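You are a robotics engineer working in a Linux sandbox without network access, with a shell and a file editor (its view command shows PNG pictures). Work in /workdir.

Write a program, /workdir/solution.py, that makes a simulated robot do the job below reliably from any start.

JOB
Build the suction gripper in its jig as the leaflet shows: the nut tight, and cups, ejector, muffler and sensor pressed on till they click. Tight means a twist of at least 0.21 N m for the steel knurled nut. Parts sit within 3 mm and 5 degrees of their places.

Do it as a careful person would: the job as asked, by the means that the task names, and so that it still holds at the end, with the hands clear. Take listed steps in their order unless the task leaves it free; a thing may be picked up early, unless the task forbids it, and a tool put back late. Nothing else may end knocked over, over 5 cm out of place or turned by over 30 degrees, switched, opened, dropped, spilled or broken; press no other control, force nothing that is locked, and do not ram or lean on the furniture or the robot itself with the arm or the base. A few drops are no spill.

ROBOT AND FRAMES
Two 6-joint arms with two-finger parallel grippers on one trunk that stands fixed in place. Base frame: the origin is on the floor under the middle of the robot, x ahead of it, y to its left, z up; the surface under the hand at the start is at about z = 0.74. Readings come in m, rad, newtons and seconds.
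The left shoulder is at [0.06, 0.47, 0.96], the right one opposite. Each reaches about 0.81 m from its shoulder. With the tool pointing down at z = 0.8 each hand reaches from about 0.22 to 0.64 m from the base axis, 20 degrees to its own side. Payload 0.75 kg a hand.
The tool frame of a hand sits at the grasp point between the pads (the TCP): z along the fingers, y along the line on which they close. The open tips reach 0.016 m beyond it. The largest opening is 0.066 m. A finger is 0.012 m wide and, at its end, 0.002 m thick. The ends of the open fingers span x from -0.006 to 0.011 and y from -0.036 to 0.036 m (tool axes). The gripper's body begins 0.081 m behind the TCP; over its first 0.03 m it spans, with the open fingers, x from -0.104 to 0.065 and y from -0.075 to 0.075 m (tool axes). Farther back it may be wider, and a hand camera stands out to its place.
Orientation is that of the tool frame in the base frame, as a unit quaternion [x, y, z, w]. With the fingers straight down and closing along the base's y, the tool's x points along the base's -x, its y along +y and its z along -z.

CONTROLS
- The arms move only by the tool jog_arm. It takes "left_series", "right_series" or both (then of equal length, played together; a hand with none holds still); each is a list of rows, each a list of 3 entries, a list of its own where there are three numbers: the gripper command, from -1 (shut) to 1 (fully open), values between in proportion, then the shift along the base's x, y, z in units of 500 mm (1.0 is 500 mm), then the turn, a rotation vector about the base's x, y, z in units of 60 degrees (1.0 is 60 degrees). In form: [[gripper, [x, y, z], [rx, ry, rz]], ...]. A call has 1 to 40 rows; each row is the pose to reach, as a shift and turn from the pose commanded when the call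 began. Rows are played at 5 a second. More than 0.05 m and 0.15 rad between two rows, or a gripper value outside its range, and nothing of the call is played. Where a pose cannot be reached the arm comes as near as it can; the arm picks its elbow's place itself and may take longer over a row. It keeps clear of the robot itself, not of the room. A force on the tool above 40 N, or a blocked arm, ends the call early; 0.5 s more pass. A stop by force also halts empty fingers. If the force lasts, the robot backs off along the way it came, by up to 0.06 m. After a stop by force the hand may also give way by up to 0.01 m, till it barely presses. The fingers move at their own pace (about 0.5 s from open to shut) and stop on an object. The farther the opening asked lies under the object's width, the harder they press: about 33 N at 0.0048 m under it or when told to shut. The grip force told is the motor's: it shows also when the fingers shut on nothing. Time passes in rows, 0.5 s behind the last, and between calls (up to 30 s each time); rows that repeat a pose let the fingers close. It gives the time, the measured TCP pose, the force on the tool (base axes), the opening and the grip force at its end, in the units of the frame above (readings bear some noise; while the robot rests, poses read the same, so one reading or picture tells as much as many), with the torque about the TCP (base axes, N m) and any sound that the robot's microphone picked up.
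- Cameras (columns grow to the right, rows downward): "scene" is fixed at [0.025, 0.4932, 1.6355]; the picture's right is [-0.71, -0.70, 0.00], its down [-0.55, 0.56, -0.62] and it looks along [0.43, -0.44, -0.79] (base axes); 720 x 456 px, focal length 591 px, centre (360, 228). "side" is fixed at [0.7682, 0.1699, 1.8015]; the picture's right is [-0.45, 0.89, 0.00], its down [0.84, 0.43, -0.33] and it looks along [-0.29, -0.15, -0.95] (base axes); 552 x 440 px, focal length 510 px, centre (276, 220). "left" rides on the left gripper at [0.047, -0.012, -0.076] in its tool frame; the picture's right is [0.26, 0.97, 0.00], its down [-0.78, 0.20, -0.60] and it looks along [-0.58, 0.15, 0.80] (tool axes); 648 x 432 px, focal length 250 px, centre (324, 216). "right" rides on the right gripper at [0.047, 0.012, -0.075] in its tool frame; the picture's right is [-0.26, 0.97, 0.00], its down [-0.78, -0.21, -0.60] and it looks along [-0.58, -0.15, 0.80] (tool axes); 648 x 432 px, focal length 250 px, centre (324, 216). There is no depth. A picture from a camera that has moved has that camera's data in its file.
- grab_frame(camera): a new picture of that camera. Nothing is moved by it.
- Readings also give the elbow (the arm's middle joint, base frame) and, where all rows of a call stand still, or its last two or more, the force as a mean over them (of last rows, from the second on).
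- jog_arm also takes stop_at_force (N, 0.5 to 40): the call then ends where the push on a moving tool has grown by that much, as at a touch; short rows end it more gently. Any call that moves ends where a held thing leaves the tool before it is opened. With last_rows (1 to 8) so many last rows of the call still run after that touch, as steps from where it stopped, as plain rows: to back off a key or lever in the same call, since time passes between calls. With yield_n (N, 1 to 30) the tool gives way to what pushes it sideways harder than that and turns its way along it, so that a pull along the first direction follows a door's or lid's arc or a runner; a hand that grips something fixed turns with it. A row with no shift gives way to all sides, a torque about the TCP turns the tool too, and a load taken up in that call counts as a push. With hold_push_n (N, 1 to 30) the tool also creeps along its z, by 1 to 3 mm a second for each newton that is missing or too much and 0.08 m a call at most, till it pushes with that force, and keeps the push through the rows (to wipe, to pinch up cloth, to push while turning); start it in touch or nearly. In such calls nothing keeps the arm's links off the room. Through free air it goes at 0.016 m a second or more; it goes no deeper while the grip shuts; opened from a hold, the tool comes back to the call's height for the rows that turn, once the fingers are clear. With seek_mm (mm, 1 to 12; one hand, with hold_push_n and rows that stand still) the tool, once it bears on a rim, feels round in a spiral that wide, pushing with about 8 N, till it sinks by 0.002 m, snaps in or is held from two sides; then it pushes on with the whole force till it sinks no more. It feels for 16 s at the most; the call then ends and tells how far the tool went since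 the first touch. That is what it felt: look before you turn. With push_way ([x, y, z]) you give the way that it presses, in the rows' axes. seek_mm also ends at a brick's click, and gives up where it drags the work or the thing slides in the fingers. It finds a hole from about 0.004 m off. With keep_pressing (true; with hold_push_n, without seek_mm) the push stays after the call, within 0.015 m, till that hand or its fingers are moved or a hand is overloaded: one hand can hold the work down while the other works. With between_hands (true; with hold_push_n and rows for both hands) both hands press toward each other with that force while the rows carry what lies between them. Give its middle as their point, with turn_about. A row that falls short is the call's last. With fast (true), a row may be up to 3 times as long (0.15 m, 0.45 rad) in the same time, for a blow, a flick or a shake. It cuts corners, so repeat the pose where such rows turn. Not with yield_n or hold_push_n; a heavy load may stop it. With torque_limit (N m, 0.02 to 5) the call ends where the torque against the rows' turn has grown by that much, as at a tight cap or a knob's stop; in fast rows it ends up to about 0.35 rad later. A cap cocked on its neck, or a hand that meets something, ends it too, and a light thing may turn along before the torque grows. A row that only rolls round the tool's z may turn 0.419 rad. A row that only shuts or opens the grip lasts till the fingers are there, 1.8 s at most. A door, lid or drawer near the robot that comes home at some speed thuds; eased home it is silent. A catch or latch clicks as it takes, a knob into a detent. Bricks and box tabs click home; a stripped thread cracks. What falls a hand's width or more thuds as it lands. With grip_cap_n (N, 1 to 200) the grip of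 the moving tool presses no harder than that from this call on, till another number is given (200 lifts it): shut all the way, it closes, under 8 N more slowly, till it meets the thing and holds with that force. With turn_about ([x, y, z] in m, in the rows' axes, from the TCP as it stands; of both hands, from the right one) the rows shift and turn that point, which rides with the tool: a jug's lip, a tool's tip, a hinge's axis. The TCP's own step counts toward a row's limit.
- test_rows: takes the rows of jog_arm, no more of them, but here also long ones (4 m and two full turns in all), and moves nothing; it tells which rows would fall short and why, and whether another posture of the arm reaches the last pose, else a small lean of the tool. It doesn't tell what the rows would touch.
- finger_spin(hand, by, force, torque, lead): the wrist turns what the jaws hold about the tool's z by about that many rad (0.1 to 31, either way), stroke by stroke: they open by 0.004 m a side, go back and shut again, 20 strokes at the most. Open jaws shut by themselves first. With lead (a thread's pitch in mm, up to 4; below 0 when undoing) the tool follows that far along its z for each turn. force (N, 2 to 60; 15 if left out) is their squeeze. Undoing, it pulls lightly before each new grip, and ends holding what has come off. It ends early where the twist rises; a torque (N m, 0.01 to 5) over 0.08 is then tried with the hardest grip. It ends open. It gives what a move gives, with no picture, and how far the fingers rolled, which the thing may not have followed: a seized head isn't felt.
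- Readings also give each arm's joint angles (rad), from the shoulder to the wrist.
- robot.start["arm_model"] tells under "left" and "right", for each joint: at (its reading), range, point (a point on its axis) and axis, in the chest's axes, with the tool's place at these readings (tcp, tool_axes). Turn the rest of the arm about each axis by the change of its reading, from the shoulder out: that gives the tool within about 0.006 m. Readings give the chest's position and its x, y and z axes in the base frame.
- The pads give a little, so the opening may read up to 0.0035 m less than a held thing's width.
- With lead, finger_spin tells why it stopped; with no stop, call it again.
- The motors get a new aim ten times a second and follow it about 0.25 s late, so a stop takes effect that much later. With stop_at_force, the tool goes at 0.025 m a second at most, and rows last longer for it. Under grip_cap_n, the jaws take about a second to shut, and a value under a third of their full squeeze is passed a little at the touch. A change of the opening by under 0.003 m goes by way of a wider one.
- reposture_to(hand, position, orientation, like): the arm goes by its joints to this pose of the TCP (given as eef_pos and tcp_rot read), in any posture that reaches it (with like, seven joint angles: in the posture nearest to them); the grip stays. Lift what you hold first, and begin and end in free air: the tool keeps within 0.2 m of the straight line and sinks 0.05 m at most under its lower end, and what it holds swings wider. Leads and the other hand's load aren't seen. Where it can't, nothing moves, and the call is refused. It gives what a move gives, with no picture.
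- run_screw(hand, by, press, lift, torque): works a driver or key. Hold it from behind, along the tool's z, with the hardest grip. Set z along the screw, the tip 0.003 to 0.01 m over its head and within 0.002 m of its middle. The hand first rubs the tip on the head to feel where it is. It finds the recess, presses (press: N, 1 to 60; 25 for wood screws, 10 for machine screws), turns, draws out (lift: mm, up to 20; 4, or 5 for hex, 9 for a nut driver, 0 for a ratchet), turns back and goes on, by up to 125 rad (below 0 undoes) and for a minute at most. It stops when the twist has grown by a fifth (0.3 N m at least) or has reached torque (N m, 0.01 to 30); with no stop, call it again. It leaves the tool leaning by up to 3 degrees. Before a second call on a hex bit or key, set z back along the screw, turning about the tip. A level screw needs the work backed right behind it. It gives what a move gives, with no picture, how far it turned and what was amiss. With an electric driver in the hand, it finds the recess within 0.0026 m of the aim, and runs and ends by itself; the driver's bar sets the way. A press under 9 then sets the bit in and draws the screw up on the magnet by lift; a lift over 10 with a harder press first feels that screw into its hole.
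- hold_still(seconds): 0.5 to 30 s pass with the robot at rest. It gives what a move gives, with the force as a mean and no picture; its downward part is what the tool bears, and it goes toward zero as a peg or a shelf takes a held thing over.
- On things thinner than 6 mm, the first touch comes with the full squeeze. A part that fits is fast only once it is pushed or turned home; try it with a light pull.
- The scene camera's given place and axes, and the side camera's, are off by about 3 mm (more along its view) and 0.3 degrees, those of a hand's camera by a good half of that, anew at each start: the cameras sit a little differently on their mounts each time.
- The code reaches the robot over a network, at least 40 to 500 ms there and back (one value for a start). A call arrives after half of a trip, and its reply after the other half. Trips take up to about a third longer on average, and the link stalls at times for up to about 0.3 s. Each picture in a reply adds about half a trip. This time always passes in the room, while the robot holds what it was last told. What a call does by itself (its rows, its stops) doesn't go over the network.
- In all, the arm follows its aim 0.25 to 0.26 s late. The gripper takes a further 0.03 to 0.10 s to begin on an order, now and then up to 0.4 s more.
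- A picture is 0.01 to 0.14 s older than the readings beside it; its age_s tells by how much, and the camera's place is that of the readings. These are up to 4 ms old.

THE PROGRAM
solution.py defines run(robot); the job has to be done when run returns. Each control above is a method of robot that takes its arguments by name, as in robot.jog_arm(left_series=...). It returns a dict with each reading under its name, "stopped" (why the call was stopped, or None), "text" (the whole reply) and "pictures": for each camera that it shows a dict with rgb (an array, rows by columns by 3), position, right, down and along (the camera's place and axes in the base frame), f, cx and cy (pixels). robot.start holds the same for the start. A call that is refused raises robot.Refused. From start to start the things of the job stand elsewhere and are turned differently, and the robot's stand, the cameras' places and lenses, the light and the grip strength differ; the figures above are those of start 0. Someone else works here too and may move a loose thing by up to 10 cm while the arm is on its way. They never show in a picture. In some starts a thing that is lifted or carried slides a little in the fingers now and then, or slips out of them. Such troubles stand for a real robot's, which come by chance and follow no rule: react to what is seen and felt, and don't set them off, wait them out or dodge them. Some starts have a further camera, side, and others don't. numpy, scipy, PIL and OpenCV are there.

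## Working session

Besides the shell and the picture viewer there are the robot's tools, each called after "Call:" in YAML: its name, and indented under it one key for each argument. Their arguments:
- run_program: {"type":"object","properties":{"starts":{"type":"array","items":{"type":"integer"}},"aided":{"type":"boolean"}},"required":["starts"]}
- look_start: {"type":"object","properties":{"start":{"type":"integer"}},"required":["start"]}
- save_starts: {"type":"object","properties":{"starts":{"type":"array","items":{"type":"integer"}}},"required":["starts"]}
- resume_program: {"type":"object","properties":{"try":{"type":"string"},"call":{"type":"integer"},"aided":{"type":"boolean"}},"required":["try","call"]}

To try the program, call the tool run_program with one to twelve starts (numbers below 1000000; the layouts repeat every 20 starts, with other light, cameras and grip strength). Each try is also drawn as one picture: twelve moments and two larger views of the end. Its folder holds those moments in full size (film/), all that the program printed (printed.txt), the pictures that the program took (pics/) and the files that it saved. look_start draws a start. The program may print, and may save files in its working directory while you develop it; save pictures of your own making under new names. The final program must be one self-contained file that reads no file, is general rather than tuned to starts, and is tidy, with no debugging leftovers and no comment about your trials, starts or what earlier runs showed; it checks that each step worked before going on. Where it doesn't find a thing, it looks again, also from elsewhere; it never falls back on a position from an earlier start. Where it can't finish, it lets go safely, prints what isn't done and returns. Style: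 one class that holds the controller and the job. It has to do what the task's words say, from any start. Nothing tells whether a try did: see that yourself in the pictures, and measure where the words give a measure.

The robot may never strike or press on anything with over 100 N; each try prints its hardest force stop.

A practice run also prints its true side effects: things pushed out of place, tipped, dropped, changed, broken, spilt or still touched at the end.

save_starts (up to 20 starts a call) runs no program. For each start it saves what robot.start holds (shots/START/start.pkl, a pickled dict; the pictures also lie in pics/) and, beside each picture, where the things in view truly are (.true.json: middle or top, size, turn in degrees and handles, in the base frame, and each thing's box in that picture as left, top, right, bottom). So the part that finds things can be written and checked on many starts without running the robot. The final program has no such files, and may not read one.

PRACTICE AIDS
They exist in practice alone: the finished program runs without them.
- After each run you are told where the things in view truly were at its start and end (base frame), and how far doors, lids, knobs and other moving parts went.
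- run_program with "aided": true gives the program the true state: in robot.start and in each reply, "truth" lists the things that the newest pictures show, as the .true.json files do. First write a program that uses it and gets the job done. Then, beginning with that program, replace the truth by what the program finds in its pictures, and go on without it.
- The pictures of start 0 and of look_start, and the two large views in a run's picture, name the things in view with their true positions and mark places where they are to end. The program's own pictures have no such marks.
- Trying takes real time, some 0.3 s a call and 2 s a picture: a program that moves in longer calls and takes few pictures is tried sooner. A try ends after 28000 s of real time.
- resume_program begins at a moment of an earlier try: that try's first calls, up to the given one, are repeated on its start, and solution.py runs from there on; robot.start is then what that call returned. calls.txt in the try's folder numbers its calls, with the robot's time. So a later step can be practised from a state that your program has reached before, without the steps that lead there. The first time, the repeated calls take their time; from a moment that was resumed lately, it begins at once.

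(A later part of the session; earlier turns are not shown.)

```bash
cd /workdir; cat src/a_head.py src/b_arm.py
```

```text
"""Builds the suction gripper in its jig, in the order of the leaflet.

The arms are soft and their readings are off by degrees, so every grasp and every insertion is steered by the
hand's own camera: models of the jig and the parts are fitted to the edges in its pictures.
"""
from types import SimpleNamespace

import cv2
import numpy as np
from scipy.spatial import ConvexHull
from scipy.spatial.transform import Rotation

MM = 1e-3
DEG = np.pi / 180
UP = np.array([0.0, 0.0, 1.0])


# ---------------------------------------------------------------- poses (4 x 4 matrices)

def rot_x(a):
    return np.array([[1, 0, 0], [0, np.cos(a), -np.sin(a)], [0, np.sin(a), np.cos(a)]])


def rot_y(a):
    return np.array([[np.cos(a), 0, np.sin(a)], [0, 1, 0], [-np.sin(a), 0, np.cos(a)]])


def rot_z(a):
    return np.array([[np.cos(a), -np.sin(a), 0], [np.sin(a), np.cos(a), 0], [0, 0, 1]])


def pose(position=(0, 0, 0), axes=None):
    T = np.eye(4)
    T[:3, 3] = position
    if axes is not None:
        T[:3, :3] = axes
    return T


def upright(position, yaw=0.0):
    return pose(position, rot_z(yaw))


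def inverse(T):
    return pose(-T[:3, :3].T @ T[:3, 3], T[:3, :3].T)


def moved(T, points):
    return np.asarray(points) @ T[:3, :3].T + T[:3, 3]


def shifted(T, shift):
    return pose(T[:3, 3] + shift, T[:3, :3])


def rotation_vector(R):
    return Rotation.from_matrix(R).as_rotvec()


def twist_pose(twist):
    return pose(twist[:3], Rotation.from_rotvec(twist[3:]).as_matrix())


def twist_between(A, B):
    """Shift and turn from pose A to pose B, in A's axes."""
    D = inverse(A) @ B
    return np.r_[D[:3, 3], rotation_vector(D[:3, :3])]


def yaw_of(T):
    return np.arctan2(T[1, 0] - T[0, 1], T[0, 0] + T[1, 1])


def lean_of(T):
    return np.arccos(np.clip(T[2, 2], -1, 1))


def wrapped(angle, period=2 * np.pi):
    return (angle + period / 2) % period - period / 2


def unit(v):
    return v / (np.linalg.norm(v, axis=-1, keepdims=True) + 1e-12)


def spread(shift_mm, turn_deg):
    """Covariance of a pose from its standard deviations: one number or three for each."""
    return np.diag(np.r_[np.ones(3) * shift_mm * MM, np.ones(3) * turn_deg * DEG] ** 2)


# ---------------------------------------------------------------- an arm, in the base's axes from its shoulder

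UPPER_ARM, FOREARM, HAND = np.array([0.05955, 0.0, 0.3]), 0.3, 0.1998
JOINT_RANGE = np.array([[-3.0, -1.8, 0.05, -3.0, -1.8, -3.0], [3.0, 1.2, 3.0, 3.0, 2.15, 3.0]])
STIFFNESS = np.array([43.0, 265.0, 227.0, 78.0, 37.0, 10.4])
JOINT_SIGNS = {"left": np.array([-1, 1, 1, -1, 1, -1]), "right": np.ones(6)}
SHOULDERS = {"left": np.array([0.06, 0.47, 0.0]), "right": np.array([0.06, -0.47, 0.0])}
GRIP_POINT = np.array([4.0, 0.0, 11.0]) * MM


def read_pose(reply, side):
    return pose(reply[f"{side}_eef_pos"], Rotation.from_quat(reply[f"{side}_tcp_rot"]).as_matrix())


def told_pose(picture):
    """A camera's pose as it goes by the readings."""
    axes = np.array([picture["right"], picture["down"], picture["along"]]).T
    return pose(picture["position"], Rotation.from_matrix(axes).as_matrix())


def arm_pose(q):
    upper = rot_z(q[0]) @ rot_y(q[1])
    fore = upper @ rot_y(q[2] - np.pi / 2)
    axes = fore @ rot_x(q[3]) @ rot_y(q[4]) @ rot_x(q[5]) @ rot_y(np.pi / 2)
    return pose(upper @ UPPER_ARM + FOREARM * fore[:, 0] + HAND * axes[:, 2], axes)


def wrist_place(T):
    return T[:3, 3] - HAND * T[:3, 2]


def arm_joints(T, roll=0.0):
    """The joint angles for a tool pose; of the wrist's two postures the one nearer to the given forearm roll."""
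    wrist, upper = wrist_place(T), np.linalg.norm(UPPER_ARM)
    crook = np.arctan2(UPPER_ARM[0], UPPER_ARM[2])
    bend = np.arccos(np.clip((wrist @ wrist - upper ** 2 - FOREARM ** 2) / (2 * upper * FOREARM), -1, 1))
    waist = np.arctan2(wrist[1], wrist[0])
    shoulder = (np.arctan2(np.hypot(wrist[0], wrist[1]), wrist[2]) - crook
                - np.arctan2(FOREARM * np.sin(bend), upper + FOREARM * np.cos(bend)))
    M = (rot_z(waist) @ rot_y(shoulder + bend + crook - np.pi / 2)).T @ T[:3, :3] @ rot_y(-np.pi / 2)
    q = np.array([waist, shoulder, bend + crook, np.arctan2(M[1, 0], -M[2, 0]), np.arccos(np.clip(M[0, 0], -1, 1)),
                  np.arctan2(M[0, 1], M[0, 2])])
    if abs(wrapped(q[3] - roll)) > np.pi / 2:
        q[3:] = wrapped(q[3] + np.pi), -q[4], wrapped(q[5] + np.pi)
    return q


def slopes_of(function, x):
    """How a pose shifts and turns (in its own axes) with each of the numbers that it depends on."""
    T = function(x)
    return np.array([twist_between(T, function(x + 1e-5 * step)) for step in np.eye(len(x))]).T / 1e-5


def weight_levers(q):
    """How far the weight that the shoulder, the elbow and the wrist's pitch bear stands out from them (m)."""
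    elbow = (rot_y(q[1]) @ UPPER_ARM)[0]
    wrist = FOREARM * np.sin(q[1] + q[2])
    hand = rot_y(q[1] + q[2] - np.pi / 2) @ rot_x(q[3]) @ rot_y(q[4])
    return np.array([0, 0.9 * elbow + 0.55 * wrist + 0.025 * hand[0, 0], 0.55 * wrist + 0.025 * hand[0, 0], 0,
                     0.1 * (hand[0, 0] * hand[1, 1] - hand[1, 0] * hand[0, 1]), 0])


def hand_pose(point, heading, tilt):
    """The hand with its grip on a point, the jaws closing level, the fingers leaning toward the heading."""
    axes = rot_z(heading) @ rot_y(np.pi - tilt)
    return pose(point - axes @ GRIP_POINT, axes)


def camera_mount(side):
    mirror = 1 if side == "left" else -1
    axes = rot_z(-mirror * 14.87 * DEG) @ rot_y(-36.63 * DEG) @ rot_z(np.pi / 2)
    return pose(np.array([47.0, -12.5 * mirror, -75.0]) * MM, axes)


# What the readings leave out: the joints' zeros and their bending under weight, the stand's place against the jig,
# and two twists of the hand, one that stays and one that comes and goes with the posture.
ERROR_SPREAD = np.r_[0.014, 0.014, 0.02, 0.035, 0.03, 0.04, 0.02, 0.04, 0.1, 0.015, 0.015, 0.002, 2.5 * DEG,
                     [1 * MM] * 3, [0.2 * DEG] * 3, [1 * MM] * 3, [0.25 * DEG] * 3]
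PASSING = slice(19, 25)
WORK_MIDDLE = np.array([0.53, 0.0, 0.0])


def stand_of(arm, errors):
    return upright(WORK_MIDDLE + errors[9:12], errors[12]) @ pose(arm.shoulder - WORK_MIDDLE)


def joint_errors(q, errors):
    return errors[:6] + weight_levers(q) * np.r_[0, errors[6:8], 0, errors[8], 0]


def true_pose(arm, q, errors=None):
    errors = arm.errors if errors is None else errors
    return stand_of(arm, errors) @ arm_pose(q + joint_errors(q, errors)) @ twist_pose(errors[13:19] + errors[PASSING])


def from_shoulder(arm, T):
    twist = twist_pose(arm.errors[13:19] + arm.errors[PASSING])
    return inverse(stand_of(arm, arm.errors)) @ T @ inverse(twist)


def joints_for(arm, T, roll=0.0):
    """The readings at which the hand truly has this pose."""
    q = arm_joints(from_shoulder(arm, T), roll)
    return q - joint_errors(q - joint_errors(q, arm.errors), arm.errors)


def sag_of(q):
    """How far the resting joints lie beyond their aim when friction holds none of their load."""
    return weight_levers(q) * np.array([0, 0.074, 0.038, 0, 0.09, 0])


def drag_of(sag):
    """How far the aim must lead a joint to keep it moving against its friction."""
    return np.array([2.6, 8.5 + 430 * sag[1], 6.5, 2.5, 4, 3]) * 1e-3


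def backed_off(T, distance):
    """The hand drawn back midway between straight up and along its fingers, which keeps the grip point in view."""
    return shifted(T, distance * unit(UP - T[:3, 2]))
```

```bash
cd /workdir; cat src/c_vision.py
```

```text
# ---------------------------------------------------------------- convex solids, given in mm

COLOURS = {
    "mat": (62, 90, 90), "plate": (100, 100, 106), "black": (26, 26, 32), "tray": (56, 54, 58),
    "orange": (160, 76, 38), "red": (140, 40, 45), "blue": (50, 95, 150), "yellow": (165, 140, 50),
    "white": (200, 200, 195), "alloy": (118, 118, 118), "steel": (110, 110, 110), "hole": (40, 40, 40),
    "room": (120, 130, 130), "finger": (40, 40, 45), "brass": (125, 112, 90),
}
STUFF = {name: k for k, name in enumerate(COLOURS)}
RGB = np.array(list(COLOURS.values()), float)
VIVID = np.isin(list(COLOURS), ["orange", "red", "blue", "yellow"])
FICKLE = np.isin(list(COLOURS), ["steel", "brass", "hole", "room"])


def solid(corners, stuff, points=(), steps=(), lathe=None):
    """A convex solid with samples of its sharp edges; a turned one also has an outline that moves with the view."""
    corners = np.asarray(corners, float) * MM
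    planes = np.unique(ConvexHull(corners).equations.round(7), axis=0)
    middle = (corners.min(0) + corners.max(0)) / 2
    return SimpleNamespace(planes=planes, corners=corners, middle=middle, stuff=STUFF[stuff], lathe=lathe,
                           radius=np.linalg.norm(corners - middle, axis=1).max(),
                           points=np.reshape(points, (-1, 3)) * MM, steps=np.reshape(steps, (-1, 3)) * MM)


def block(x, y, z, stuff, foot=True):
    """A box between the given limits. A thin one is a mark; it and one without a foot show only their top."""
    ring = [(x[0], y[0]), (x[1], y[0]), (x[1], y[1]), (x[0], y[1])]
    low, high = ([np.array([*c, level], float) for c in ring] for level in z)
    lines = [(high[k], high[k - 1]) for k in range(4)]
    if foot and z[1] - z[0] > 1:
        lines += [(low[k], low[k - 1]) for k in range(4)] + list(zip(low, high))
    points, steps = [], []
    for a, b in lines:
        count = int(np.ceil(np.linalg.norm(b - a) ** 0.75 - 1e-6))
        points += [a + (b - a) * (k + 0.5) / count for k in range(count)]
        steps += [(b - a) / count] * count
    return solid(low + high, stuff, points, steps)


def turned(profile, stuff, at=(0, 0), rims=True):
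    """Solids turned about z from a profile of (height, radius) pairs."""
    solids = []
    for (z0, r0), (z1, r1) in zip(profile, profile[1:]):
        if z1 <= z0:
            continue
        angles = np.arange(24) * np.pi / 12
        corners = [(at[0] + r * np.cos(a), at[1] + r * np.sin(a), z) for z, r in ((z0, r0), (z1, r1)) for a in angles]
        points, steps = [], []
        for z, r in ([(z0, r0), (z1, r1)] if z1 - z0 > 0.5 else [(z1, r1)]) if rims else []:
            count = 8 * int(np.ceil(r ** 0.6 + 0.3))
            for a in (np.arange(count) + 0.5) * 2 * np.pi / count:
                points.append((at[0] + r * np.cos(a), at[1] + r * np.sin(a), z))
                steps.append(np.array([-np.sin(a), np.cos(a), 0]) * 2 * np.pi * r / count)
        lathe = np.array([*at, z0, r0, z1, r1]) * MM if z1 - z0 > 0.9 else None
        solids.append(solid(corners, stuff, points, steps, lathe))
    return solids


def disc(radius, z, stuff, at=(0, 0)):
    """A round mark or the mouth of a hole, on a face at height z."""
    return turned([(z - 0.1, radius), (z + 0.1, radius)], stuff, at)


def outline(lathe, eye):
    """Samples of the two lines along which a cone's side turns away from the eye."""
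    x, y, z0, r0, z1, r1 = lathe
    across = np.hypot(eye[0] - x, eye[1] - y) + 1e-9
    ratio = (r0 + (r1 - r0) * (eye[2] - z0) / (z1 - z0)) / across
    if abs(ratio) >= 1:
        return np.zeros((0, 3)), np.zeros((0, 3))
    count = int(np.ceil((z1 - z0) / (1.2 * MM) - 1e-6))
    points, steps = [], []
    for angle in np.arctan2(eye[1] - y, eye[0] - x) + np.arccos(ratio) * np.array([1, -1]):
        a = np.array([x + r0 * np.cos(angle), y + r0 * np.sin(angle), z0])
        b = np.array([x + r1 * np.cos(angle), y + r1 * np.sin(angle), z1])
        points.append(a + (b - a) * ((np.arange(count) + 0.5) / count)[:, None])
        steps.append(np.tile((b - a) / count, (count, 1)))
    return np.vstack(points), np.vstack(steps)


# ---------------------------------------------------------------- bodies and views

def body(shape, T, cov=None, parent=None, name=""):
    """Solids at a pose T in their parent's axes (or the room's), which is uncertain by cov in their own."""
    return SimpleNamespace(shape=shape, T=T, cov=cov, parent=parent, name=name)


def placed(thing):
    return thing.T if thing.parent is None else placed(thing.parent) @ thing.T


def rides_on(thing, other):
    return thing is not None and (thing is other or rides_on(thing.parent, other))


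def make_view(picture, camera):
    image = picture["rgb"].astype(np.float32)
    return SimpleNamespace(image=image, camera=camera, f=picture["f"], likeness=None,
                           centre=np.array([picture["cx"], picture["cy"]]) - 0.5,
                           light=cv2.GaussianBlur(image.mean(2), (0, 0), 3.0) + 0.25 * float(image.mean()))


def project(view, points):
    local = moved(inverse(placed(view.camera)), points)
    depth = np.maximum(local[..., 2:], 1e-4)
    return view.centre + view.f * local[..., :2] / depth, depth[..., 0]


def sight_lines(view, pixels):
    local = np.c_[(np.reshape(pixels, (-1, 2)) - view.centre) / view.f, np.ones(np.size(pixels) // 2)]
    return unit(local) @ placed(view.camera)[:3, :3].T


def on_level(view, pixels, z):
    eye, lines = placed(view.camera)[:3, 3], sight_lines(view, pixels)
    return eye + lines * ((z - eye[2]) / np.minimum(lines[:, 2], -1e-3))[:, None]


def inside(view, pixels, margin=4):
    height, width = view.image.shape[:2]
    return np.all((pixels > margin) & (pixels < [width - 1 - margin, height - 1 - margin]), axis=-1)


def sample(image, pixels):
    grid = pixels.astype(np.float32)
    grid = grid if grid.ndim == 3 else grid[:, None]
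    values = cv2.remap(image, grid, None, cv2.INTER_LINEAR, borderMode=cv2.BORDER_REPLICATE)
    return values if pixels.ndim == 3 else values[:, 0]


def cast(eye, lines, bodies):
    """Distance, stuff and surface normal of what each sight line meets first. Upright brass mirrors the bench and
    looks like steel."""
    depth, normal = np.full(len(lines), np.inf), np.tile(UP, (len(lines), 1))
    near_mat = (lines[:, 2] < 0) & (np.hypot(lines[:, 0], lines[:, 1]) * (eye[2] - 0.74) < -0.22 * lines[:, 2])
    stuff = np.where(near_mat | (lines[:, 2] < -0.5), STUFF["mat"], STUFF["room"])
    for thing in bodies:
        T = placed(thing)
        origin, local = moved(inverse(T), eye), lines @ T[:3, :3]
        for part in thing.shape:
            offset = part.middle - origin
            near = np.flatnonzero(offset @ offset - (local @ offset) ** 2 < part.radius ** 2)
            if len(near) == 0:
                continue
            slope = local[near] @ part.planes[:, :3].T
            reach = -(part.planes[:, :3] @ origin + part.planes[:, 3]) / np.where(slope == 0, 1e-12, slope)
            entries = np.where(slope < 0, reach, -np.inf)
            entry = entries.max(1)
            hit = (entry > 0) & (entry < np.where(slope >= 0, reach, np.inf).min(1)) & (entry < depth[near])
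            depth[near[hit]] = entry[hit]
            stuff[near[hit]] = STUFF["steel"] if part.stuff == STUFF["brass"] and T[2, 2] > 0.6 else part.stuff
            normal[near[hit]] = part.planes[entries[hit].argmax(1), :3] @ T[:3, :3].T
    return depth, stuff, normal


def edge_pixels(view, edges):
    """Where the edge samples lie in the room and in the picture, their normals there, and their lengths."""
    points, ends = np.empty((2, len(edges.points), 3))
    for k, thing in enumerate(edges.bodies):
        own, T = edges.owner == k, placed(thing)
        points[own], ends[own] = moved(T, edges.points[own]), moved(T, edges.points[own] + 0.1 * edges.steps[own])
    pixels = project(view, points)[0]
    along = (project(view, ends)[0] - pixels) * 10
    return points, pixels, unit(along)[:, ::-1] * [1, -1], np.linalg.norm(along, axis=1)


def evenly(weights, count):
    """So many indices, each drawn in proportion to its weight."""
    return np.searchsorted(np.cumsum(weights), (np.arange(count) + 0.5) / count * np.sum(weights))


def keep_edges(edges, chosen):
    for key, value in vars(edges).items():
        if isinstance(value, np.ndarray):
            setattr(edges, key, value[chosen])


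def visible_edges(view, bodies, others):
    """The edges of the bodies that should show, each with the change of colour to expect across it."""
    eye = placed(view.camera)[:3, 3]
    found = []
    for k, thing in enumerate(bodies):
        local_eye = moved(inverse(placed(thing)), eye)
        for part in thing.shape:
            found.append((part.points, part.steps, k))
            if part.lathe is not None:
                found.append((*outline(part.lathe, local_eye), k))
    edges = SimpleNamespace(bodies=bodies, points=np.vstack([f[0] for f in found]),
                            steps=np.vstack([f[1] for f in found]),
                            owner=np.concatenate([np.full(len(f[0]), f[2]) for f in found]))
    points, pixels, _, _ = edge_pixels(view, edges)
    keep_edges(edges, inside(view, pixels) & (project(view, points)[1] > 0.02))
    scene = list(bodies) + [b for b in others if not any(b is own for own in bodies)]
    points = edge_pixels(view, edges)[0]
    keep_edges(edges, cast(eye, unit(points - eye), scene)[0] > np.linalg.norm(points - eye, axis=1) - 0.8 * MM)
    points, pixels, normals, lengths = edge_pixels(view, edges)
    sides = [cast(eye, sight_lines(view, pixels + side * normals), scene) for side in (-0.9, 0.9, -2.5, 2.5)]
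    (depth_a, a, normal_a), (depth_b, b, normal_b) = sides[:2]
    crease = (np.sum(normal_a * normal_b, 1) < 0.8) | (np.abs(np.minimum(depth_a, 9) - np.minimum(depth_b, 9)) > 0.012)
    change = RGB[b] - RGB[a]
    vivid = VIVID[a] | VIVID[b]
    change -= change.mean(1, keepdims=True) * np.where(vivid | (np.abs(change.mean(1)) < 42), 0.92, 0.0)[:, None]
    grey_pair = ~vivid & (np.ptp(change, axis=1) < 10) & (np.abs(change.mean(1)) < 10)
    darkest = (a == STUFF["black"]) | (b == STUFF["black"])
    change[darkest & ~vivid] = np.where(a == STUFF["black"], 1.0, -1.0)[darkest & ~vivid, None]
    edges.signed = (a != b) & (vivid | darkest | ~(FICKLE[a] | FICKLE[b] | grey_pair))
    edges.filter = np.where(edges.signed[:, None], unit(change), 3 ** -0.5)
    crowded = (sides[2][1] != a) | (sides[3][1] != b)
    edges.weight = np.minimum(lengths / 3, 1) * np.where(a == b, 0.3, 1) * np.where(crowded, 0.4, 1)
    edges.outer = a != b
    distance = np.linalg.norm(points - eye, axis=1)
    by_finger = np.any([(side[1] == STUFF["finger"]) & ((side[0] < distance) | ~vivid) for side in sides], axis=0)
    keep_edges(edges, ((a != b) | (crease & (a != STUFF["black"]))) & ~by_finger)
    return edges


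def contrast(edges, slopes, light):
    """How strongly the colour slopes (samples x places x rgb) look like the expected edges."""
    along = np.einsum("npc,nc->np", slopes, edges.filter)
    return np.where(edges.signed[:, None], along, np.linalg.norm(slopes, axis=2)) / light


def pixel_jacobian(view, edges, points, free):
    """How the samples move in the picture (samples x 2 x 6 per free body) as the free bodies shift and turn."""
    C = placed(view.camera)
    local = moved(inverse(C), points)
    lens = np.zeros((len(points), 2, 3))
    lens[:, 0, 0] = lens[:, 1, 1] = 1
    lens[:, :, 2] = -local[:, :2] / local[:, 2:]
    lens = (lens * (view.f / local[:, 2])[:, None, None]) @ C[:3, :3].T
    blocks = []
    for thing in free:
        T = placed(thing)
        sign = np.array([rides_on(b, thing) for b in edges.bodies], float)[edges.owner] - rides_on(view.camera, thing)
        shift = lens @ T[:3, :3] * sign[:, None, None]
        blocks += [shift, np.cross(moved(inverse(T), points)[:, None], shift)]
    return np.concatenate(blocks, axis=2)


def nearest_edges(view, edges, pixels, normals, doubt):
    """For each sample the offset (pixels, along its normal) and strength of the likeliest edge in the picture."""
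    span = int(np.clip(np.ceil(2.5 * doubt.max()), 3, 14))
    offsets = np.arange(-span - 1, span + 1.1, 0.5)
    places = pixels[:, None] + offsets[:, None] * normals[:, None]
    sideways = normals[:, None, ::-1] * [1, -1]
    profile = sum(sample(view.image, places + k * sideways) for k in (-1, 0, 1)) / 3
    strength = contrast(edges, (profile[:, 3:] - profile[:, :-3]) / 1.5, sample(view.light, pixels)[:, None])
    strength = (strength[:, 1:] + strength[:, :-1]) / 2
    before, here, after, offsets = strength[:, :-2], strength[:, 1:-1], strength[:, 2:], offsets[3:-3]
    merit = np.where((here >= before) & (here > after) & (here > 0), np.abs(here) ** 0.7, 0)
    merit = merit * np.exp(-0.5 * (offsets / doubt[:, None]) ** 2)
    rows, best = np.arange(len(pixels)), merit.argmax(1)
    before, here, after = before[rows, best], here[rows, best], after[rows, best]
    fine = np.clip(0.25 * (before - after) / np.minimum(before - 2 * here + after, -1e-9), -0.25, 0.25)
    return offsets[best] + fine, np.where(merit[rows, best] > 0, here, 0)


def prior_information(free):
    information = np.zeros((6 * len(free),) * 2)
    for k, thing in enumerate(free):
        information[6 * k:6 * k + 6, 6 * k:6 * k + 6] = np.linalg.inv(thing.cov + 1e-13 * np.eye(6))
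    return information


def refine(sightings, free, priors, doubts):
    """Pulls the free bodies to where their edges lie on those of the pictures; gives the joint covariance."""
    prior = prior_information(free)
    for doubt in doubts:
        hessian = prior.copy()
        pull = prior @ np.concatenate([twist_between(b.T, T) for b, T in zip(free, priors)])
        for view, edges in sightings:
            if len(edges.points) == 0:
                continue
            points, pixels, normals, _ = edge_pixels(view, edges)
            offset, strength = nearest_edges(view, edges, pixels, normals, np.full(len(pixels), doubt + 0.6))
            clear = strength ** 2 / (strength ** 2 + 0.035 ** 2) * inside(view, pixels, 2)
            weight = edges.weight * clear / (1 + (offset / doubt) ** 2) / max(1.2, doubt) ** 2
            J = np.einsum("nk,nkj->nj", normals, pixel_jacobian(view, edges, points, free))
            hessian += J.T @ (J * weight[:, None])
            pull += J.T @ (weight * offset)
            edges.offset, edges.match = offset, clear * np.exp(-0.5 * (offset / 0.9) ** 2)
        step = np.linalg.solve(hessian, pull)
        for k, thing in enumerate(free):
            thing.T = thing.T @ twist_pose(step[6 * k:6 * k + 6])
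    return np.linalg.inv(hessian)


def coarse_guesses(view, edges, free, count):
    """The best few steps of the free bodies, from a grid over the ways in which their edges may be displaced."""
    few = SimpleNamespace(**vars(edges))
    keep_edges(few, evenly(edges.weight * np.where(edges.signed, 1, 0.5), 220))
    points, pixels, normals, _ = edge_pixels(view, few)
    root = np.linalg.cholesky(np.linalg.inv(prior_information(free)))
    J = pixel_jacobian(view, few, points, free) @ root
    _, sizes, ways = np.linalg.svd(np.einsum("nk,nkj->nj", normals, J) / np.sqrt(len(pixels)), full_matrices=False)
    pitch = 1.0
    while np.prod(2 * np.floor(2.8 * sizes[:4] / pitch) + 1) > 6000:
        pitch *= 1.15
    halves = np.floor(2.8 * sizes[:4] / pitch)
    axes = [np.arange(-n, n + 1) * pitch / max(size, 1e-9) for n, size in zip(halves, sizes)]
    grid = np.stack(np.meshgrid(*axes, indexing="ij"), -1).reshape(-1, 4)
    grid = grid[np.linalg.norm(grid, axis=1) < 3.3]
    blur = round(max(0.8, 0.6 * pitch), 1)
    smooth = cv2.GaussianBlur(view.image, (0, 0), blur)
    places = pixels[:, None] + np.einsum("nkj,gj->ngk", J @ ways[:4].T, grid)
    slopes = sum(sample(cv2.Sobel(smooth, cv2.CV_32F, 1 - k, k, scale=0.125), places) * normals[:, k, None, None]
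                 for k in (0, 1))
    strength = contrast(few, slopes, sample(view.light, places)) * np.hypot(blur, 1) * inside(view, places, 1)
    merit = np.tanh(np.maximum(strength, -0.02) / 0.12).mean(0) - 0.004 * np.sum(grid ** 2, 1)
    guesses = []
    while len(guesses) < count and merit.max() > -1:
        best = grid[merit.argmax()]
        guesses.append(root @ ways[:4].T @ best)
        merit[np.linalg.norm((grid - best) * sizes[:4], axis=1) < max(2.5, 1.8 * pitch)] = -1
    return guesses, pitch


def support(edges, thing=None):
    """The share of a body's expected outline that the picture bears out, and how much of it there is."""
    weight = edges.weight * np.where(edges.outer, 1, 0.3)
    if thing is not None:
        weight = weight * np.array([b is thing for b in edges.bodies])[edges.owner]
    total = weight.sum()
    return (float(weight @ edges.match / total) if total > 0 else 0.0), float(total)


def align(view, bodies, free, others, count=4):
    """Searches the free bodies' uncertainty for the poses at which the picture shows these bodies best."""
    priors = [b.T for b in free]
    edges = visible_edges(view, bodies, others)
    if edges.weight.sum() < 4:
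        return 0.0
    guesses, pitch = coarse_guesses(view, edges, free, count)
    information, results = prior_information(free), []
    for guess in guesses:
        for k, thing in enumerate(free):
            thing.T = priors[k] @ twist_pose(guess[6 * k:6 * k + 6])
        refine([(view, edges)], free, priors, np.geomspace(max(1.2, pitch), 0.7, 7))
        step = np.concatenate([twist_between(T, b.T) for b, T in zip(free, priors)])
        results.append((support(edges)[0] - 0.004 * step @ information @ step, [b.T for b in free]))
    merit, poses = max(results, key=lambda result: result[0])
    for thing, T in zip(free, poses):
        thing.T = T
    return merit
```

```bash
cd /workdir; cat src/d_shapes.py src/e_search.py
```

```text
# ---------------------------------------------------------------- the things, in mm from the middle of their foot

TABLE = 0.74
STEM_PLACES = [(31, -90), (-31, -90), (48, 90), (-48, 90)]
TRAY_COLUMNS = (-82.5, -27.5, 27.5, 82.5)


def mark(x, y, z, stuff):
    return block(x, y, (z - 0.1, z + 0.1), stuff)


def slab(x, y, height, stuff):
    """A plate whose sides lie in shadow."""
    return [block((-x, x), (-y, y), (height - 0.5, height), stuff),
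            block((0.3 - x, x - 0.3), (0.3 - y, y - 0.3), (0, height - 0.5), "hole", foot=False)]


def jig_shape():
    shape = slab(76, 122, 10, "plate") + [mark((-68, -56), (-35.2, 35.2), 10, "white")]
    for at in STEM_PLACES:
        shape += turned([(10, 12.7), (31.2, 12.7)], "black", at)
    for side in (1, -1):
        for inner, z in ((15.6, (10, 16.3)), (17.1, (16.3, 17.8))):
            wall = sorted((side * inner, side * 23.25))
            shape += [block(wall, (-20, 20), z, "black"), block((-20, 20), wall, z, "black")]
        for y in (113, -113):
            shape += turned([(10, 4.1), (12.5, 4.1)], "steel", (side * 66.9, y))
    return shape


def tray_shape():
    rings = [turned([(8, 11.75), (14.1, 11.75)], "hole", (60, y))[0] for y in TRAY_COLUMNS]
    return slab(90, 114.5, 8, "tray") + rings


def frame_shape():
    shape = [block((-22, 22), (-76, 76), (0, 8), "orange"), block((-61, 61), (76, 104), (0, 8), "orange"),
             block((-44, 44), (-104, -76), (0, 8), "orange")] + disc(5.4, 8, "hole")
    for at in STEM_PLACES:
        shape += disc(4.7, 8, "hole", at)
    for y, stuff in ((52, "black"), (-52, "yellow")):
        shape.append(mark((-18, 18), (y - 11, y + 11), 8, stuff))
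        for x, radius in ((-10, 3.5), (11, 2.4)):
            shape += turned([(8, radius), (13.8, radius), (15, radius - 1.2)], "steel", (x, y))
    return shape


def stand_shape():
    return [block((-35, 35), y, (0, 14), "white") for y in ((-65, -55), (55, 65))] + [block((-6, 6), (-55, 55), (0, 3), "white")]


def ejector_shape():
    return ([block((-18.65, 18.65), (-11.8, 11.8), (0, 25), "black"), mark((-14.9, -6.5), (-8.2, 8.2), 25, "white"),
             block((-31, -19), (-5.5, 5.5), (10.5, 21.5), "finger", foot=False)])


def sensor_shape():
    return ([block((-17.85, 17.85), (-12.9, 12.9), (0, 23.8), "yellow"), mark((0, 12.6), (-9.9, 9.9), 23.8, "black")]
            + disc(2.7, 24.1, "hole", (-9.6, 6.05)) + disc(2.7, 24.1, "hole", (-9.6, -6.05)))


SHAPES = {
    "jig": jig_shape(),
    "tray": tray_shape(),
    "frame": frame_shape(),
    "stand": stand_shape(),
    "ejector": ejector_shape(),
    "sensor": sensor_shape(),
    "holder": [block((-20, 20), (-20, 20), (0, 14), "black")],
    "flange": (turned([(9, 28), (19, 28), (20, 27), (20, 20), (33, 20), (34, 19)], "alloy")
               + turned([(34, 4.7), (52.3, 4.7), (54, 3.9)], "steel")),
    "stem": (turned([(0, 7.2), (1, 8), (21, 8), (22, 7)], "brass")
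             + turned([(22, 3.95), (59.3, 3.95), (62, 2.2)], "steel")),
    "nut": (turned([(0, 9), (3.5, 9)], "hole", rims=False) + turned([(3.55, 15.9), (14.8, 15.9)], "steel")
            + disc(5.35, 14.8, "hole") + disc(9, 0.05, "steel") + disc(5.35, 0, "hole")),
    "muffler": (turned([(0, 3), (1.2, 3.85), (12, 3.85), (12, 7.6), (17.4, 7.6)], "black")
                + turned([(17.4, 7.5), (39.8, 7.5), (42.1, 6.1)], "steel")),
    "sleeve": turned([(0, 8.85), (19.6, 8.85)], "red") + disc(4.4, 19.6, "hole") + disc(4.4, 0, "hole"),
    "cup": (turned([(0, 8.4), (13, 8.4), (15.9, 14), (18, 10), (23.9, 15), (26.4, 10), (31, 15.6), (32, 15.6)], "blue")
            + disc(4.2, 0, "hole")),
}
BOSS = [block((-14.6, 14.6), (-14.6, 14.6), (0, 8), "alloy")]


# ---------------------------------------------------------------- the hand, in mm in the tool's axes

FINGER = ([(-1.1, 0, 16), (8.5, 0, 16.2), (-1.1, 2.5, 15.7), (8.6, 2.5, 15.7), (-14, 3.4, -20), (16, 17.5, -20),
           (-29, 8, -63), (27, 8, -65), (-29, 20, -59), (25, 28, -54)],
          [(28.3, 8.5, -49), (28, 26, -47.6), (32.2, 8, -54), (28, 28, -54), (31.4, 8.3, -65), (28, 26, -60),
           (25, 8.4, -73), (13, 26, -72), (-22, 9, -76), (-22, 30, -76), (20.5, 7.6, -43), (18, 26, -46)])
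FINGER_LINES = np.array([[(8.58, 2.52, 15.73), (15.92, 17.48, -20)], [(-1.07, -0.15, 15.94), (-13.98, 3.4, -20)],
                         [(8.36, -0.02, 16.19), (-1.07, -0.15, 15.94)]])


def fingers(opening):
    return [solid((np.array(part) + [0, opening / MM / 2, 0]) * [1, side, 1], "finger")
            for part in FINGER for side in (1, -1)]


def hand_body(side):
    """The rail, the wrist and the two camera mounts."""
    rail = [(x * w, y * reach, z) for w, reach in ((36, 25), (24, 75)) for x in (1, -1) for y in (1, -1)
            for z in (-79, -111)]
    eye = [(x, y * (1 if side == "right" else -1), z) for y in (0, 26)
           for x, z in ((65.5, -81), (51, -70.5), (36, -85), (55, -96))]
    return [solid(rail, "finger"), solid(eye, "finger"), block((-104, -30), (-24, 24), (-135, -82), "finger"),
            block((-38, 38), (-38, 38), (-225, -111), "finger")]


def finger_edges(view, hand, opening):
    """Samples of the fingertips' straight edges, with their normals pointing off the finger."""
    sides = np.repeat([1, -1], 54)[:, None] * [0, 1, 0] + [1, 0, 1]
    shares = [(np.arange(count) + 0.7) / (count + 0.4) for count in (24, 24, 6)]
    points = np.vstack([a + (b - a) * share[:, None] for (a, b), share in zip(FINGER_LINES, shares)] * 2)
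    steps = np.vstack([np.tile(b - a, (len(share), 1)) for (a, b), share in zip(FINGER_LINES, shares)] * 2)
    edges = SimpleNamespace(bodies=[hand], points=(points * MM + [0, opening / 2, 0]) * sides,
                            steps=steps * sides * MM / 24, owner=np.zeros(108, int), weight=np.ones(108),
                            filter=np.tile(unit(np.array([0.3, 1, 1])), (108, 1)), signed=np.ones(108, bool),
                            outer=np.ones(108, bool))
    _, pixels, normals, _ = edge_pixels(view, edges)
    cores = project(view, moved(placed(hand), np.array([3 * MM, opening / 2 + 5 * MM, -8 * MM]) * sides))[0]
    edges.steps *= np.sign(np.sum((pixels - cores) * normals, axis=1))[:, None]
    return edges


def skin(shape):
    """Points all over the edges and tops of some solids."""
    points = []
    for part in shape:
        low, high = part.corners.min(0), part.corners.max(0)
        spans = [np.linspace(a, b, int((b - a) / (10 * MM)) + 2) for a, b in zip(low[:2], high[:2])]
        top = np.stack(np.meshgrid(*spans, [high[2]]), -1).reshape(-1, 3)
        points += [part.corners, top[depth_in(part, top) > -1e-5]]
    return np.vstack(points)


def depth_in(part, points):
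    return -(points @ part.planes[:, :3].T + part.planes[:, 3]).max(1)


def gap_to(shape, T, cloud):
    """How far some solids at a pose stay from the table and from a cloud of points, up to 4 cm."""
    local, gap = moved(inverse(T), cloud), 0.04
    for part in shape:
        near = local[np.sum((local - part.middle) ** 2, axis=1) < (part.radius + gap) ** 2]
        gap = min(gap, moved(T, part.corners)[:, 2].min() - TABLE, -depth_in(part, near).max(initial=-1))
    return gap


def relief(bodies):
    """A function that gives the height of the highest thing, or of the table, at some points."""
    heights = np.full((800, 500), TABLE, np.float32)

    def cells(points):
        return ((points[..., :2] + [0, 0.8]) / (2 * MM)).round().clip(0, [499, 799]).astype(np.int32)

    for corners in sorted((moved(placed(b), part.corners) for b in bodies for part in b.shape), key=lambda c: c[:, 2].max()):
        cv2.fillConvexPoly(heights, cv2.convexHull(cells(corners)), corners[:, 2].max())
    return lambda points: heights[cells(points)[..., 1], cells(points)[..., 0]]


def resting_height(shape, axes, places, floor):
    """How high the foot of some solids, turned to these axes, lies when they rest on a floor at each of some places."""
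    corners = np.vstack([part.corners for part in shape] + [np.zeros(3)]) @ axes.T
    low = corners[corners[:, 2] < corners[:, 2].min() + 12 * MM]
    low = low[np.argsort(low[:, 2])][::len(low) // 50 + 1]
    return (floor(np.asarray(places)[..., None, :] + low) - low[:, 2]).max(-1)


# ---------------------------------------------------------------- finding things by their colours

# Logarithms of green over red, of blue over green and of the brightness over the mat's: means, then deviations.
TONES = {
    "mat": (0.22, 0, 0, 0.055, 0.04, 0.3), "plate": (0.01, 0.025, 0, 0.045, 0.04, 0.35),
    "black": (0.05, 0.14, -0.83, 0.06, 0.07, 0.22), "tray": (0.035, 0.11, -0.6, 0.06, 0.055, 0.18),
    "orange": (-0.58, -0.5, -0.15, 0.13, 0.13, 0.35), "red": (-0.78, 0.09, -0.4, 0.17, 0.08, 0.35),
    "blue": (0.48, 0.33, 0, 0.12, 0.07, 0.35), "yellow": (-0.15, -0.68, 0.2, 0.07, 0.19, 0.35),
    "white": (-0.01, -0.02, 0.55, 0.045, 0.04, 0.25), "alloy": (0, 0, 0.2, 0.05, 0.04, 0.35),
    "steel": (0.01, -0.01, 0.05, 0.06, 0.055, 0.45), "hole": (0, 0.08, -0.6, 0.3, 0.15, 0.4),
    "room": (0, 0, 0, 9, 9, 9), "finger": (0.04, 0.1, -0.6, 0.15, 0.15, 0.5),
    "brass": (-0.09, -0.18, 0, 0.06, 0.04, 0.45),
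}


def likeness(view):
    """For each stuff and pixel, from 0 to 1, how well the pixel's colour suits that stuff."""
    if view.likeness is None:
        logs = np.log(cv2.GaussianBlur(view.image, (0, 0), 0.7) + 6)
        tones = np.dstack([logs[..., 1] - logs[..., 0], logs[..., 2] - logs[..., 1], logs.mean(2)])
        on_mat = (np.abs(tones[..., 0] - 0.22) < 0.11) & (np.abs(tones[..., 1]) < 0.07)
        tones[..., 2] -= np.median(tones[..., 2][on_mat] if on_mat.sum() > 2000 else tones[..., 2])
        table = np.array([TONES[name] for name in COLOURS], np.float32)
        view.likeness = np.array([1 / (1 + (np.sum(((tones - t[:3]) / t[3:]) ** 2, 2) / 7) ** 2) for t in table])
    return view.likeness


def cloud_of(bodies):
    return np.vstack([moved(placed(b), part.corners) for b in bodies for part in b.shape])


def rendering(view, bodies, side=36):
    """A square grid of pixels over the bodies, with what each would show if nothing else were there."""
    eye = placed(view.camera)[:3, 3]
    corners = project(view, cloud_of(bodies))[0].clip(-400, 1100)
    low, high = corners.min(0), corners.max(0)
    rim = 0.14 * (high - low).min() + 2
    pixels = np.stack(np.meshgrid(*np.linspace(low - rim, high + rim, side).T), -1).reshape(-1, 2)
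    lines = sight_lines(view, pixels)
    depth, stuff, _ = cast(eye, lines, bodies)
    return pixels, lines, depth, stuff


def resemblance(view, bodies, others):
    """How well the colours suit the bodies where these should show, and what share of them should."""
    pixels, lines, depth, stuff = rendering(view, bodies)
    others = [b for b in others if not any(b is own for own in bodies)]
    shown = (depth < cast(placed(view.camera)[:3, 3], lines, others)[0] + 0.3 * MM) & inside(view, pixels, 1)
    shown &= np.isfinite(depth)
    if not shown.any():
        return 0.0, 0.0
    columns, rows = pixels[shown].round().astype(int).T
    weight = np.bincount(stuff[shown])[stuff[shown]] ** -0.3
    suits = likeness(view)[stuff[shown], rows, columns]
    return float(weight @ suits / weight.sum()), float(shown.sum() / np.isfinite(depth).sum())


def template(view, bodies):
    """Points on the bodies with their stuff, points just outside their outline, and points on their edges with the
    directions across these."""
    side = 28
    _, lines, depth, stuff = rendering(view, bodies, side)
    hit, edges = np.isfinite(depth), visible_edges(view, bodies, [])
    if hit.sum() < 8 or edges.weight.sum() < 3:
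        return None
    mask = hit.reshape(side, side).astype(np.uint8)
    around = np.flatnonzero(cv2.dilate(mask, np.ones((5, 5))) > cv2.dilate(mask, np.ones((3, 3))))
    around = around[evenly(np.ones(len(around)), 24)]
    chosen = np.flatnonzero(hit)[evenly(np.bincount(stuff[hit])[stuff[hit]] ** -0.5, 60)]
    eye = placed(view.camera)[:3, 3]
    within = eye + lines[chosen] * depth[chosen, None]
    keep_edges(edges, evenly(edges.weight * np.where(edges.outer, 1, 0.3), 40))
    on_edges, _, normals, _ = edge_pixels(view, edges)
    return SimpleNamespace(
        within=within, stuff=stuff[chosen], main=np.bincount(stuff[hit]).argmax(), edges=on_edges,
        beside=eye + lines[around] * ((within[:, 2].mean() - eye[2]) / lines[around, 2])[:, None],
        directions=(np.arctan2(normals[:, 1], normals[:, 0]) * 8 / np.pi).round().astype(int) % 8)


def covered(view, bodies, largest=np.inf):
    """The pixels that the bodies' solids take up, those over a radius left out."""
    mask = np.zeros(view.image.shape[:2], np.uint8)
    for thing in bodies:
        for part in thing.shape:
            pixels, depth = project(view, moved(placed(thing), part.corners))
            if depth.max() > 0.01 and part.radius < largest:
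                cv2.fillConvexPoly(mask, cv2.convexHull(pixels.clip(-9000, 9000).astype(np.int32)), 1)
    return mask > 0


def edge_maps(view, hidden, reach):
    """For eight directions and each pixel, from 0 to 1, how plainly an edge across that direction passes near."""
    smooth = cv2.GaussianBlur(view.image, (0, 0), 0.8)
    across, down = (cv2.Sobel(smooth, cv2.CV_32F, 1 - k, k, scale=0.125) for k in (0, 1))
    whole = np.sqrt(np.sum(across ** 2 + down ** 2, axis=2)) + 1e-6
    hidden, maps = cv2.dilate(hidden.astype(np.uint8), np.ones((3, 3))) > 0, []
    for angle in np.arange(8) * np.pi / 8:
        slope = np.linalg.norm(across * np.cos(angle) + down * np.sin(angle), axis=2)
        plain = np.where(hidden, 0.3, np.tanh(slope / view.light / 0.08) * (slope / whole) ** 12)
        maps.append(cv2.dilate(plain.astype(np.float32), np.ones((2 * reach + 1,) * 2)))
    return np.array(maps)


def likely_poses(view, bodies, rests, period, area, hidden, floor, count):
    """The poses of the first body that suit a picture's colours and edges best, for each way that it may rest on a
    floor, from a grid over an area and all turns."""
    leader, before = bodies[0], bodies[0].T
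    leader.T = np.eye(4)
    cloud = cloud_of(bodies)
    radius, middle = np.ptp(cloud, axis=0).max() / 2, (cloud.min(0) + cloud.max(0)) / 2
    pitch = np.clip(0.17 * radius, 2.5 * MM, 9 * MM)
    colours, edges = (np.pad(maps, ((0, 0), (1, 1), (1, 1)), constant_values=0.4) for maps in (
        np.where(hidden, np.float32(0.4), likeness(view)), edge_maps(view, hidden, int(0.7 * pitch / MM) + 1)))

    def read(maps, layers, points, shifts):
        pixels = (project(view, points + shifts[:, None])[0] + 1.5).clip(0, np.array(maps.shape[:0:-1]) - 1).astype(int)
        return maps[layers, pixels[..., 1], pixels[..., 0]].mean(1)

    grid = np.stack(np.meshgrid(np.arange(*area[0], pitch), np.arange(*area[1], pitch), [0]), -1).reshape(-1, 3)
    grid = grid[inside(view, project(view, grid + TABLE * UP)[0], 10)]
    tiles, poses = np.unique(np.floor((grid - [area[0][0], area[1][0], 0]) / 0.16), axis=0, return_inverse=True)[1].ravel(), []
    for rest in rests:
        turn, found = period if abs(rest[2, 2]) > 0.9 else 2 * np.pi, []
        for yaw in np.linspace(0, turn, max(1, int(turn * radius / pitch / 1.7)), endpoint=False):
            axes = rot_z(yaw) @ rest
            for places in (grid[tiles == k] - axes @ middle * [1, 1, 0] for k in np.unique(tiles)):
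                places[:, 2] = resting_height(leader.shape, axes, places, floor)
                leader.T = pose(np.median(places, axis=0), axes)
                shifts, model = places - leader.T[:3, 3], template(view, bodies)
                if model is None:
                    continue
                merit = (read(colours, model.stuff, model.within, shifts) * read(edges, model.directions, model.edges, shifts)
                         * (1 - 0.5 * read(colours, model.main, model.beside, shifts)))
                for _ in range(count):
                    found.append((merit.max(), pose(places[merit.argmax()], axes)))
                    merit[np.linalg.norm(places - places[merit.argmax()], axis=1) < radius] = 0
        kept = []
        for merit, T in sorted(found, key=lambda entry: -entry[0]):
            steps = [twist_between(T, other) for _, other in kept]
            if len(kept) < count and all(np.linalg.norm(s[:3]) + radius * np.linalg.norm(s[3:]) > 0.8 * radius for s in steps):
                kept.append((merit, T))
        poses += kept
    leader.T = before
    return sorted(poses, key=lambda entry: -entry[0])


def resting_spread(T, period, shift_mm, turn_deg, sink_mm=0.15, lean_deg=0.15):
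    """Covariance, in its own axes, of a thing that may slide and turn on a level face. A round one keeps its axes."""
    axes = np.kron(np.eye(2), T[:3, :3])
    axes[:, 5] *= bool(period)
    return axes.T @ spread([shift_mm, shift_mm, sink_mm], [lean_deg, lean_deg, turn_deg]) @ axes + spread(0.01, 0.1)


def held_spread(T, shift_mm, turn_deg):
    """Covariance, in its own axes, of a thing in the hand that may slide between the pads and pivot on them."""
    grip = inverse(T) @ pose(GRIP_POINT)
    axes = np.kron(np.eye(2), grip[:3, :3])
    axes[:3, 3:] = np.cross(grip[:3, 3], grip[:3, :3].T).T
    return axes @ spread([shift_mm, 0.4, shift_mm], [0.7, turn_deg, 0.7]) @ axes.T


def boss_merits(view, flange, others, yaws):
    """How well a picture of the flange from below bears out each of some turns of its square boss."""
    copy = body(flange.shape, placed(flange), spread(3, [1, 1, 0.1]))
    align(view, [copy], [copy], others)
    centred, copy.cov, merits = copy.T, spread(1, [1, 1, 0.1]), []
    for yaw in yaws:
        copy.T = centred
        edges = visible_edges(view, [copy, body(BOSS, upright((0, 0, 0), yaw), parent=copy)], others)
        keep_edges(edges, (edges.owner == 0) | (edges.points[:, 2] < 7.9 * MM))
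        own = edges.owner == 1
        edges.weight = np.where(own, np.minimum(edge_pixels(view, edges)[3] / 3, 1), edges.weight / 2)
        refine([(view, edges)], [copy], [centred], (2, 1.5, 1, 0.7, 0.7))
        merits.append(edges.weight[own] @ edges.match[own] / edges.weight[own].sum() if own.any() else 0.0)
    return np.array(merits)
```

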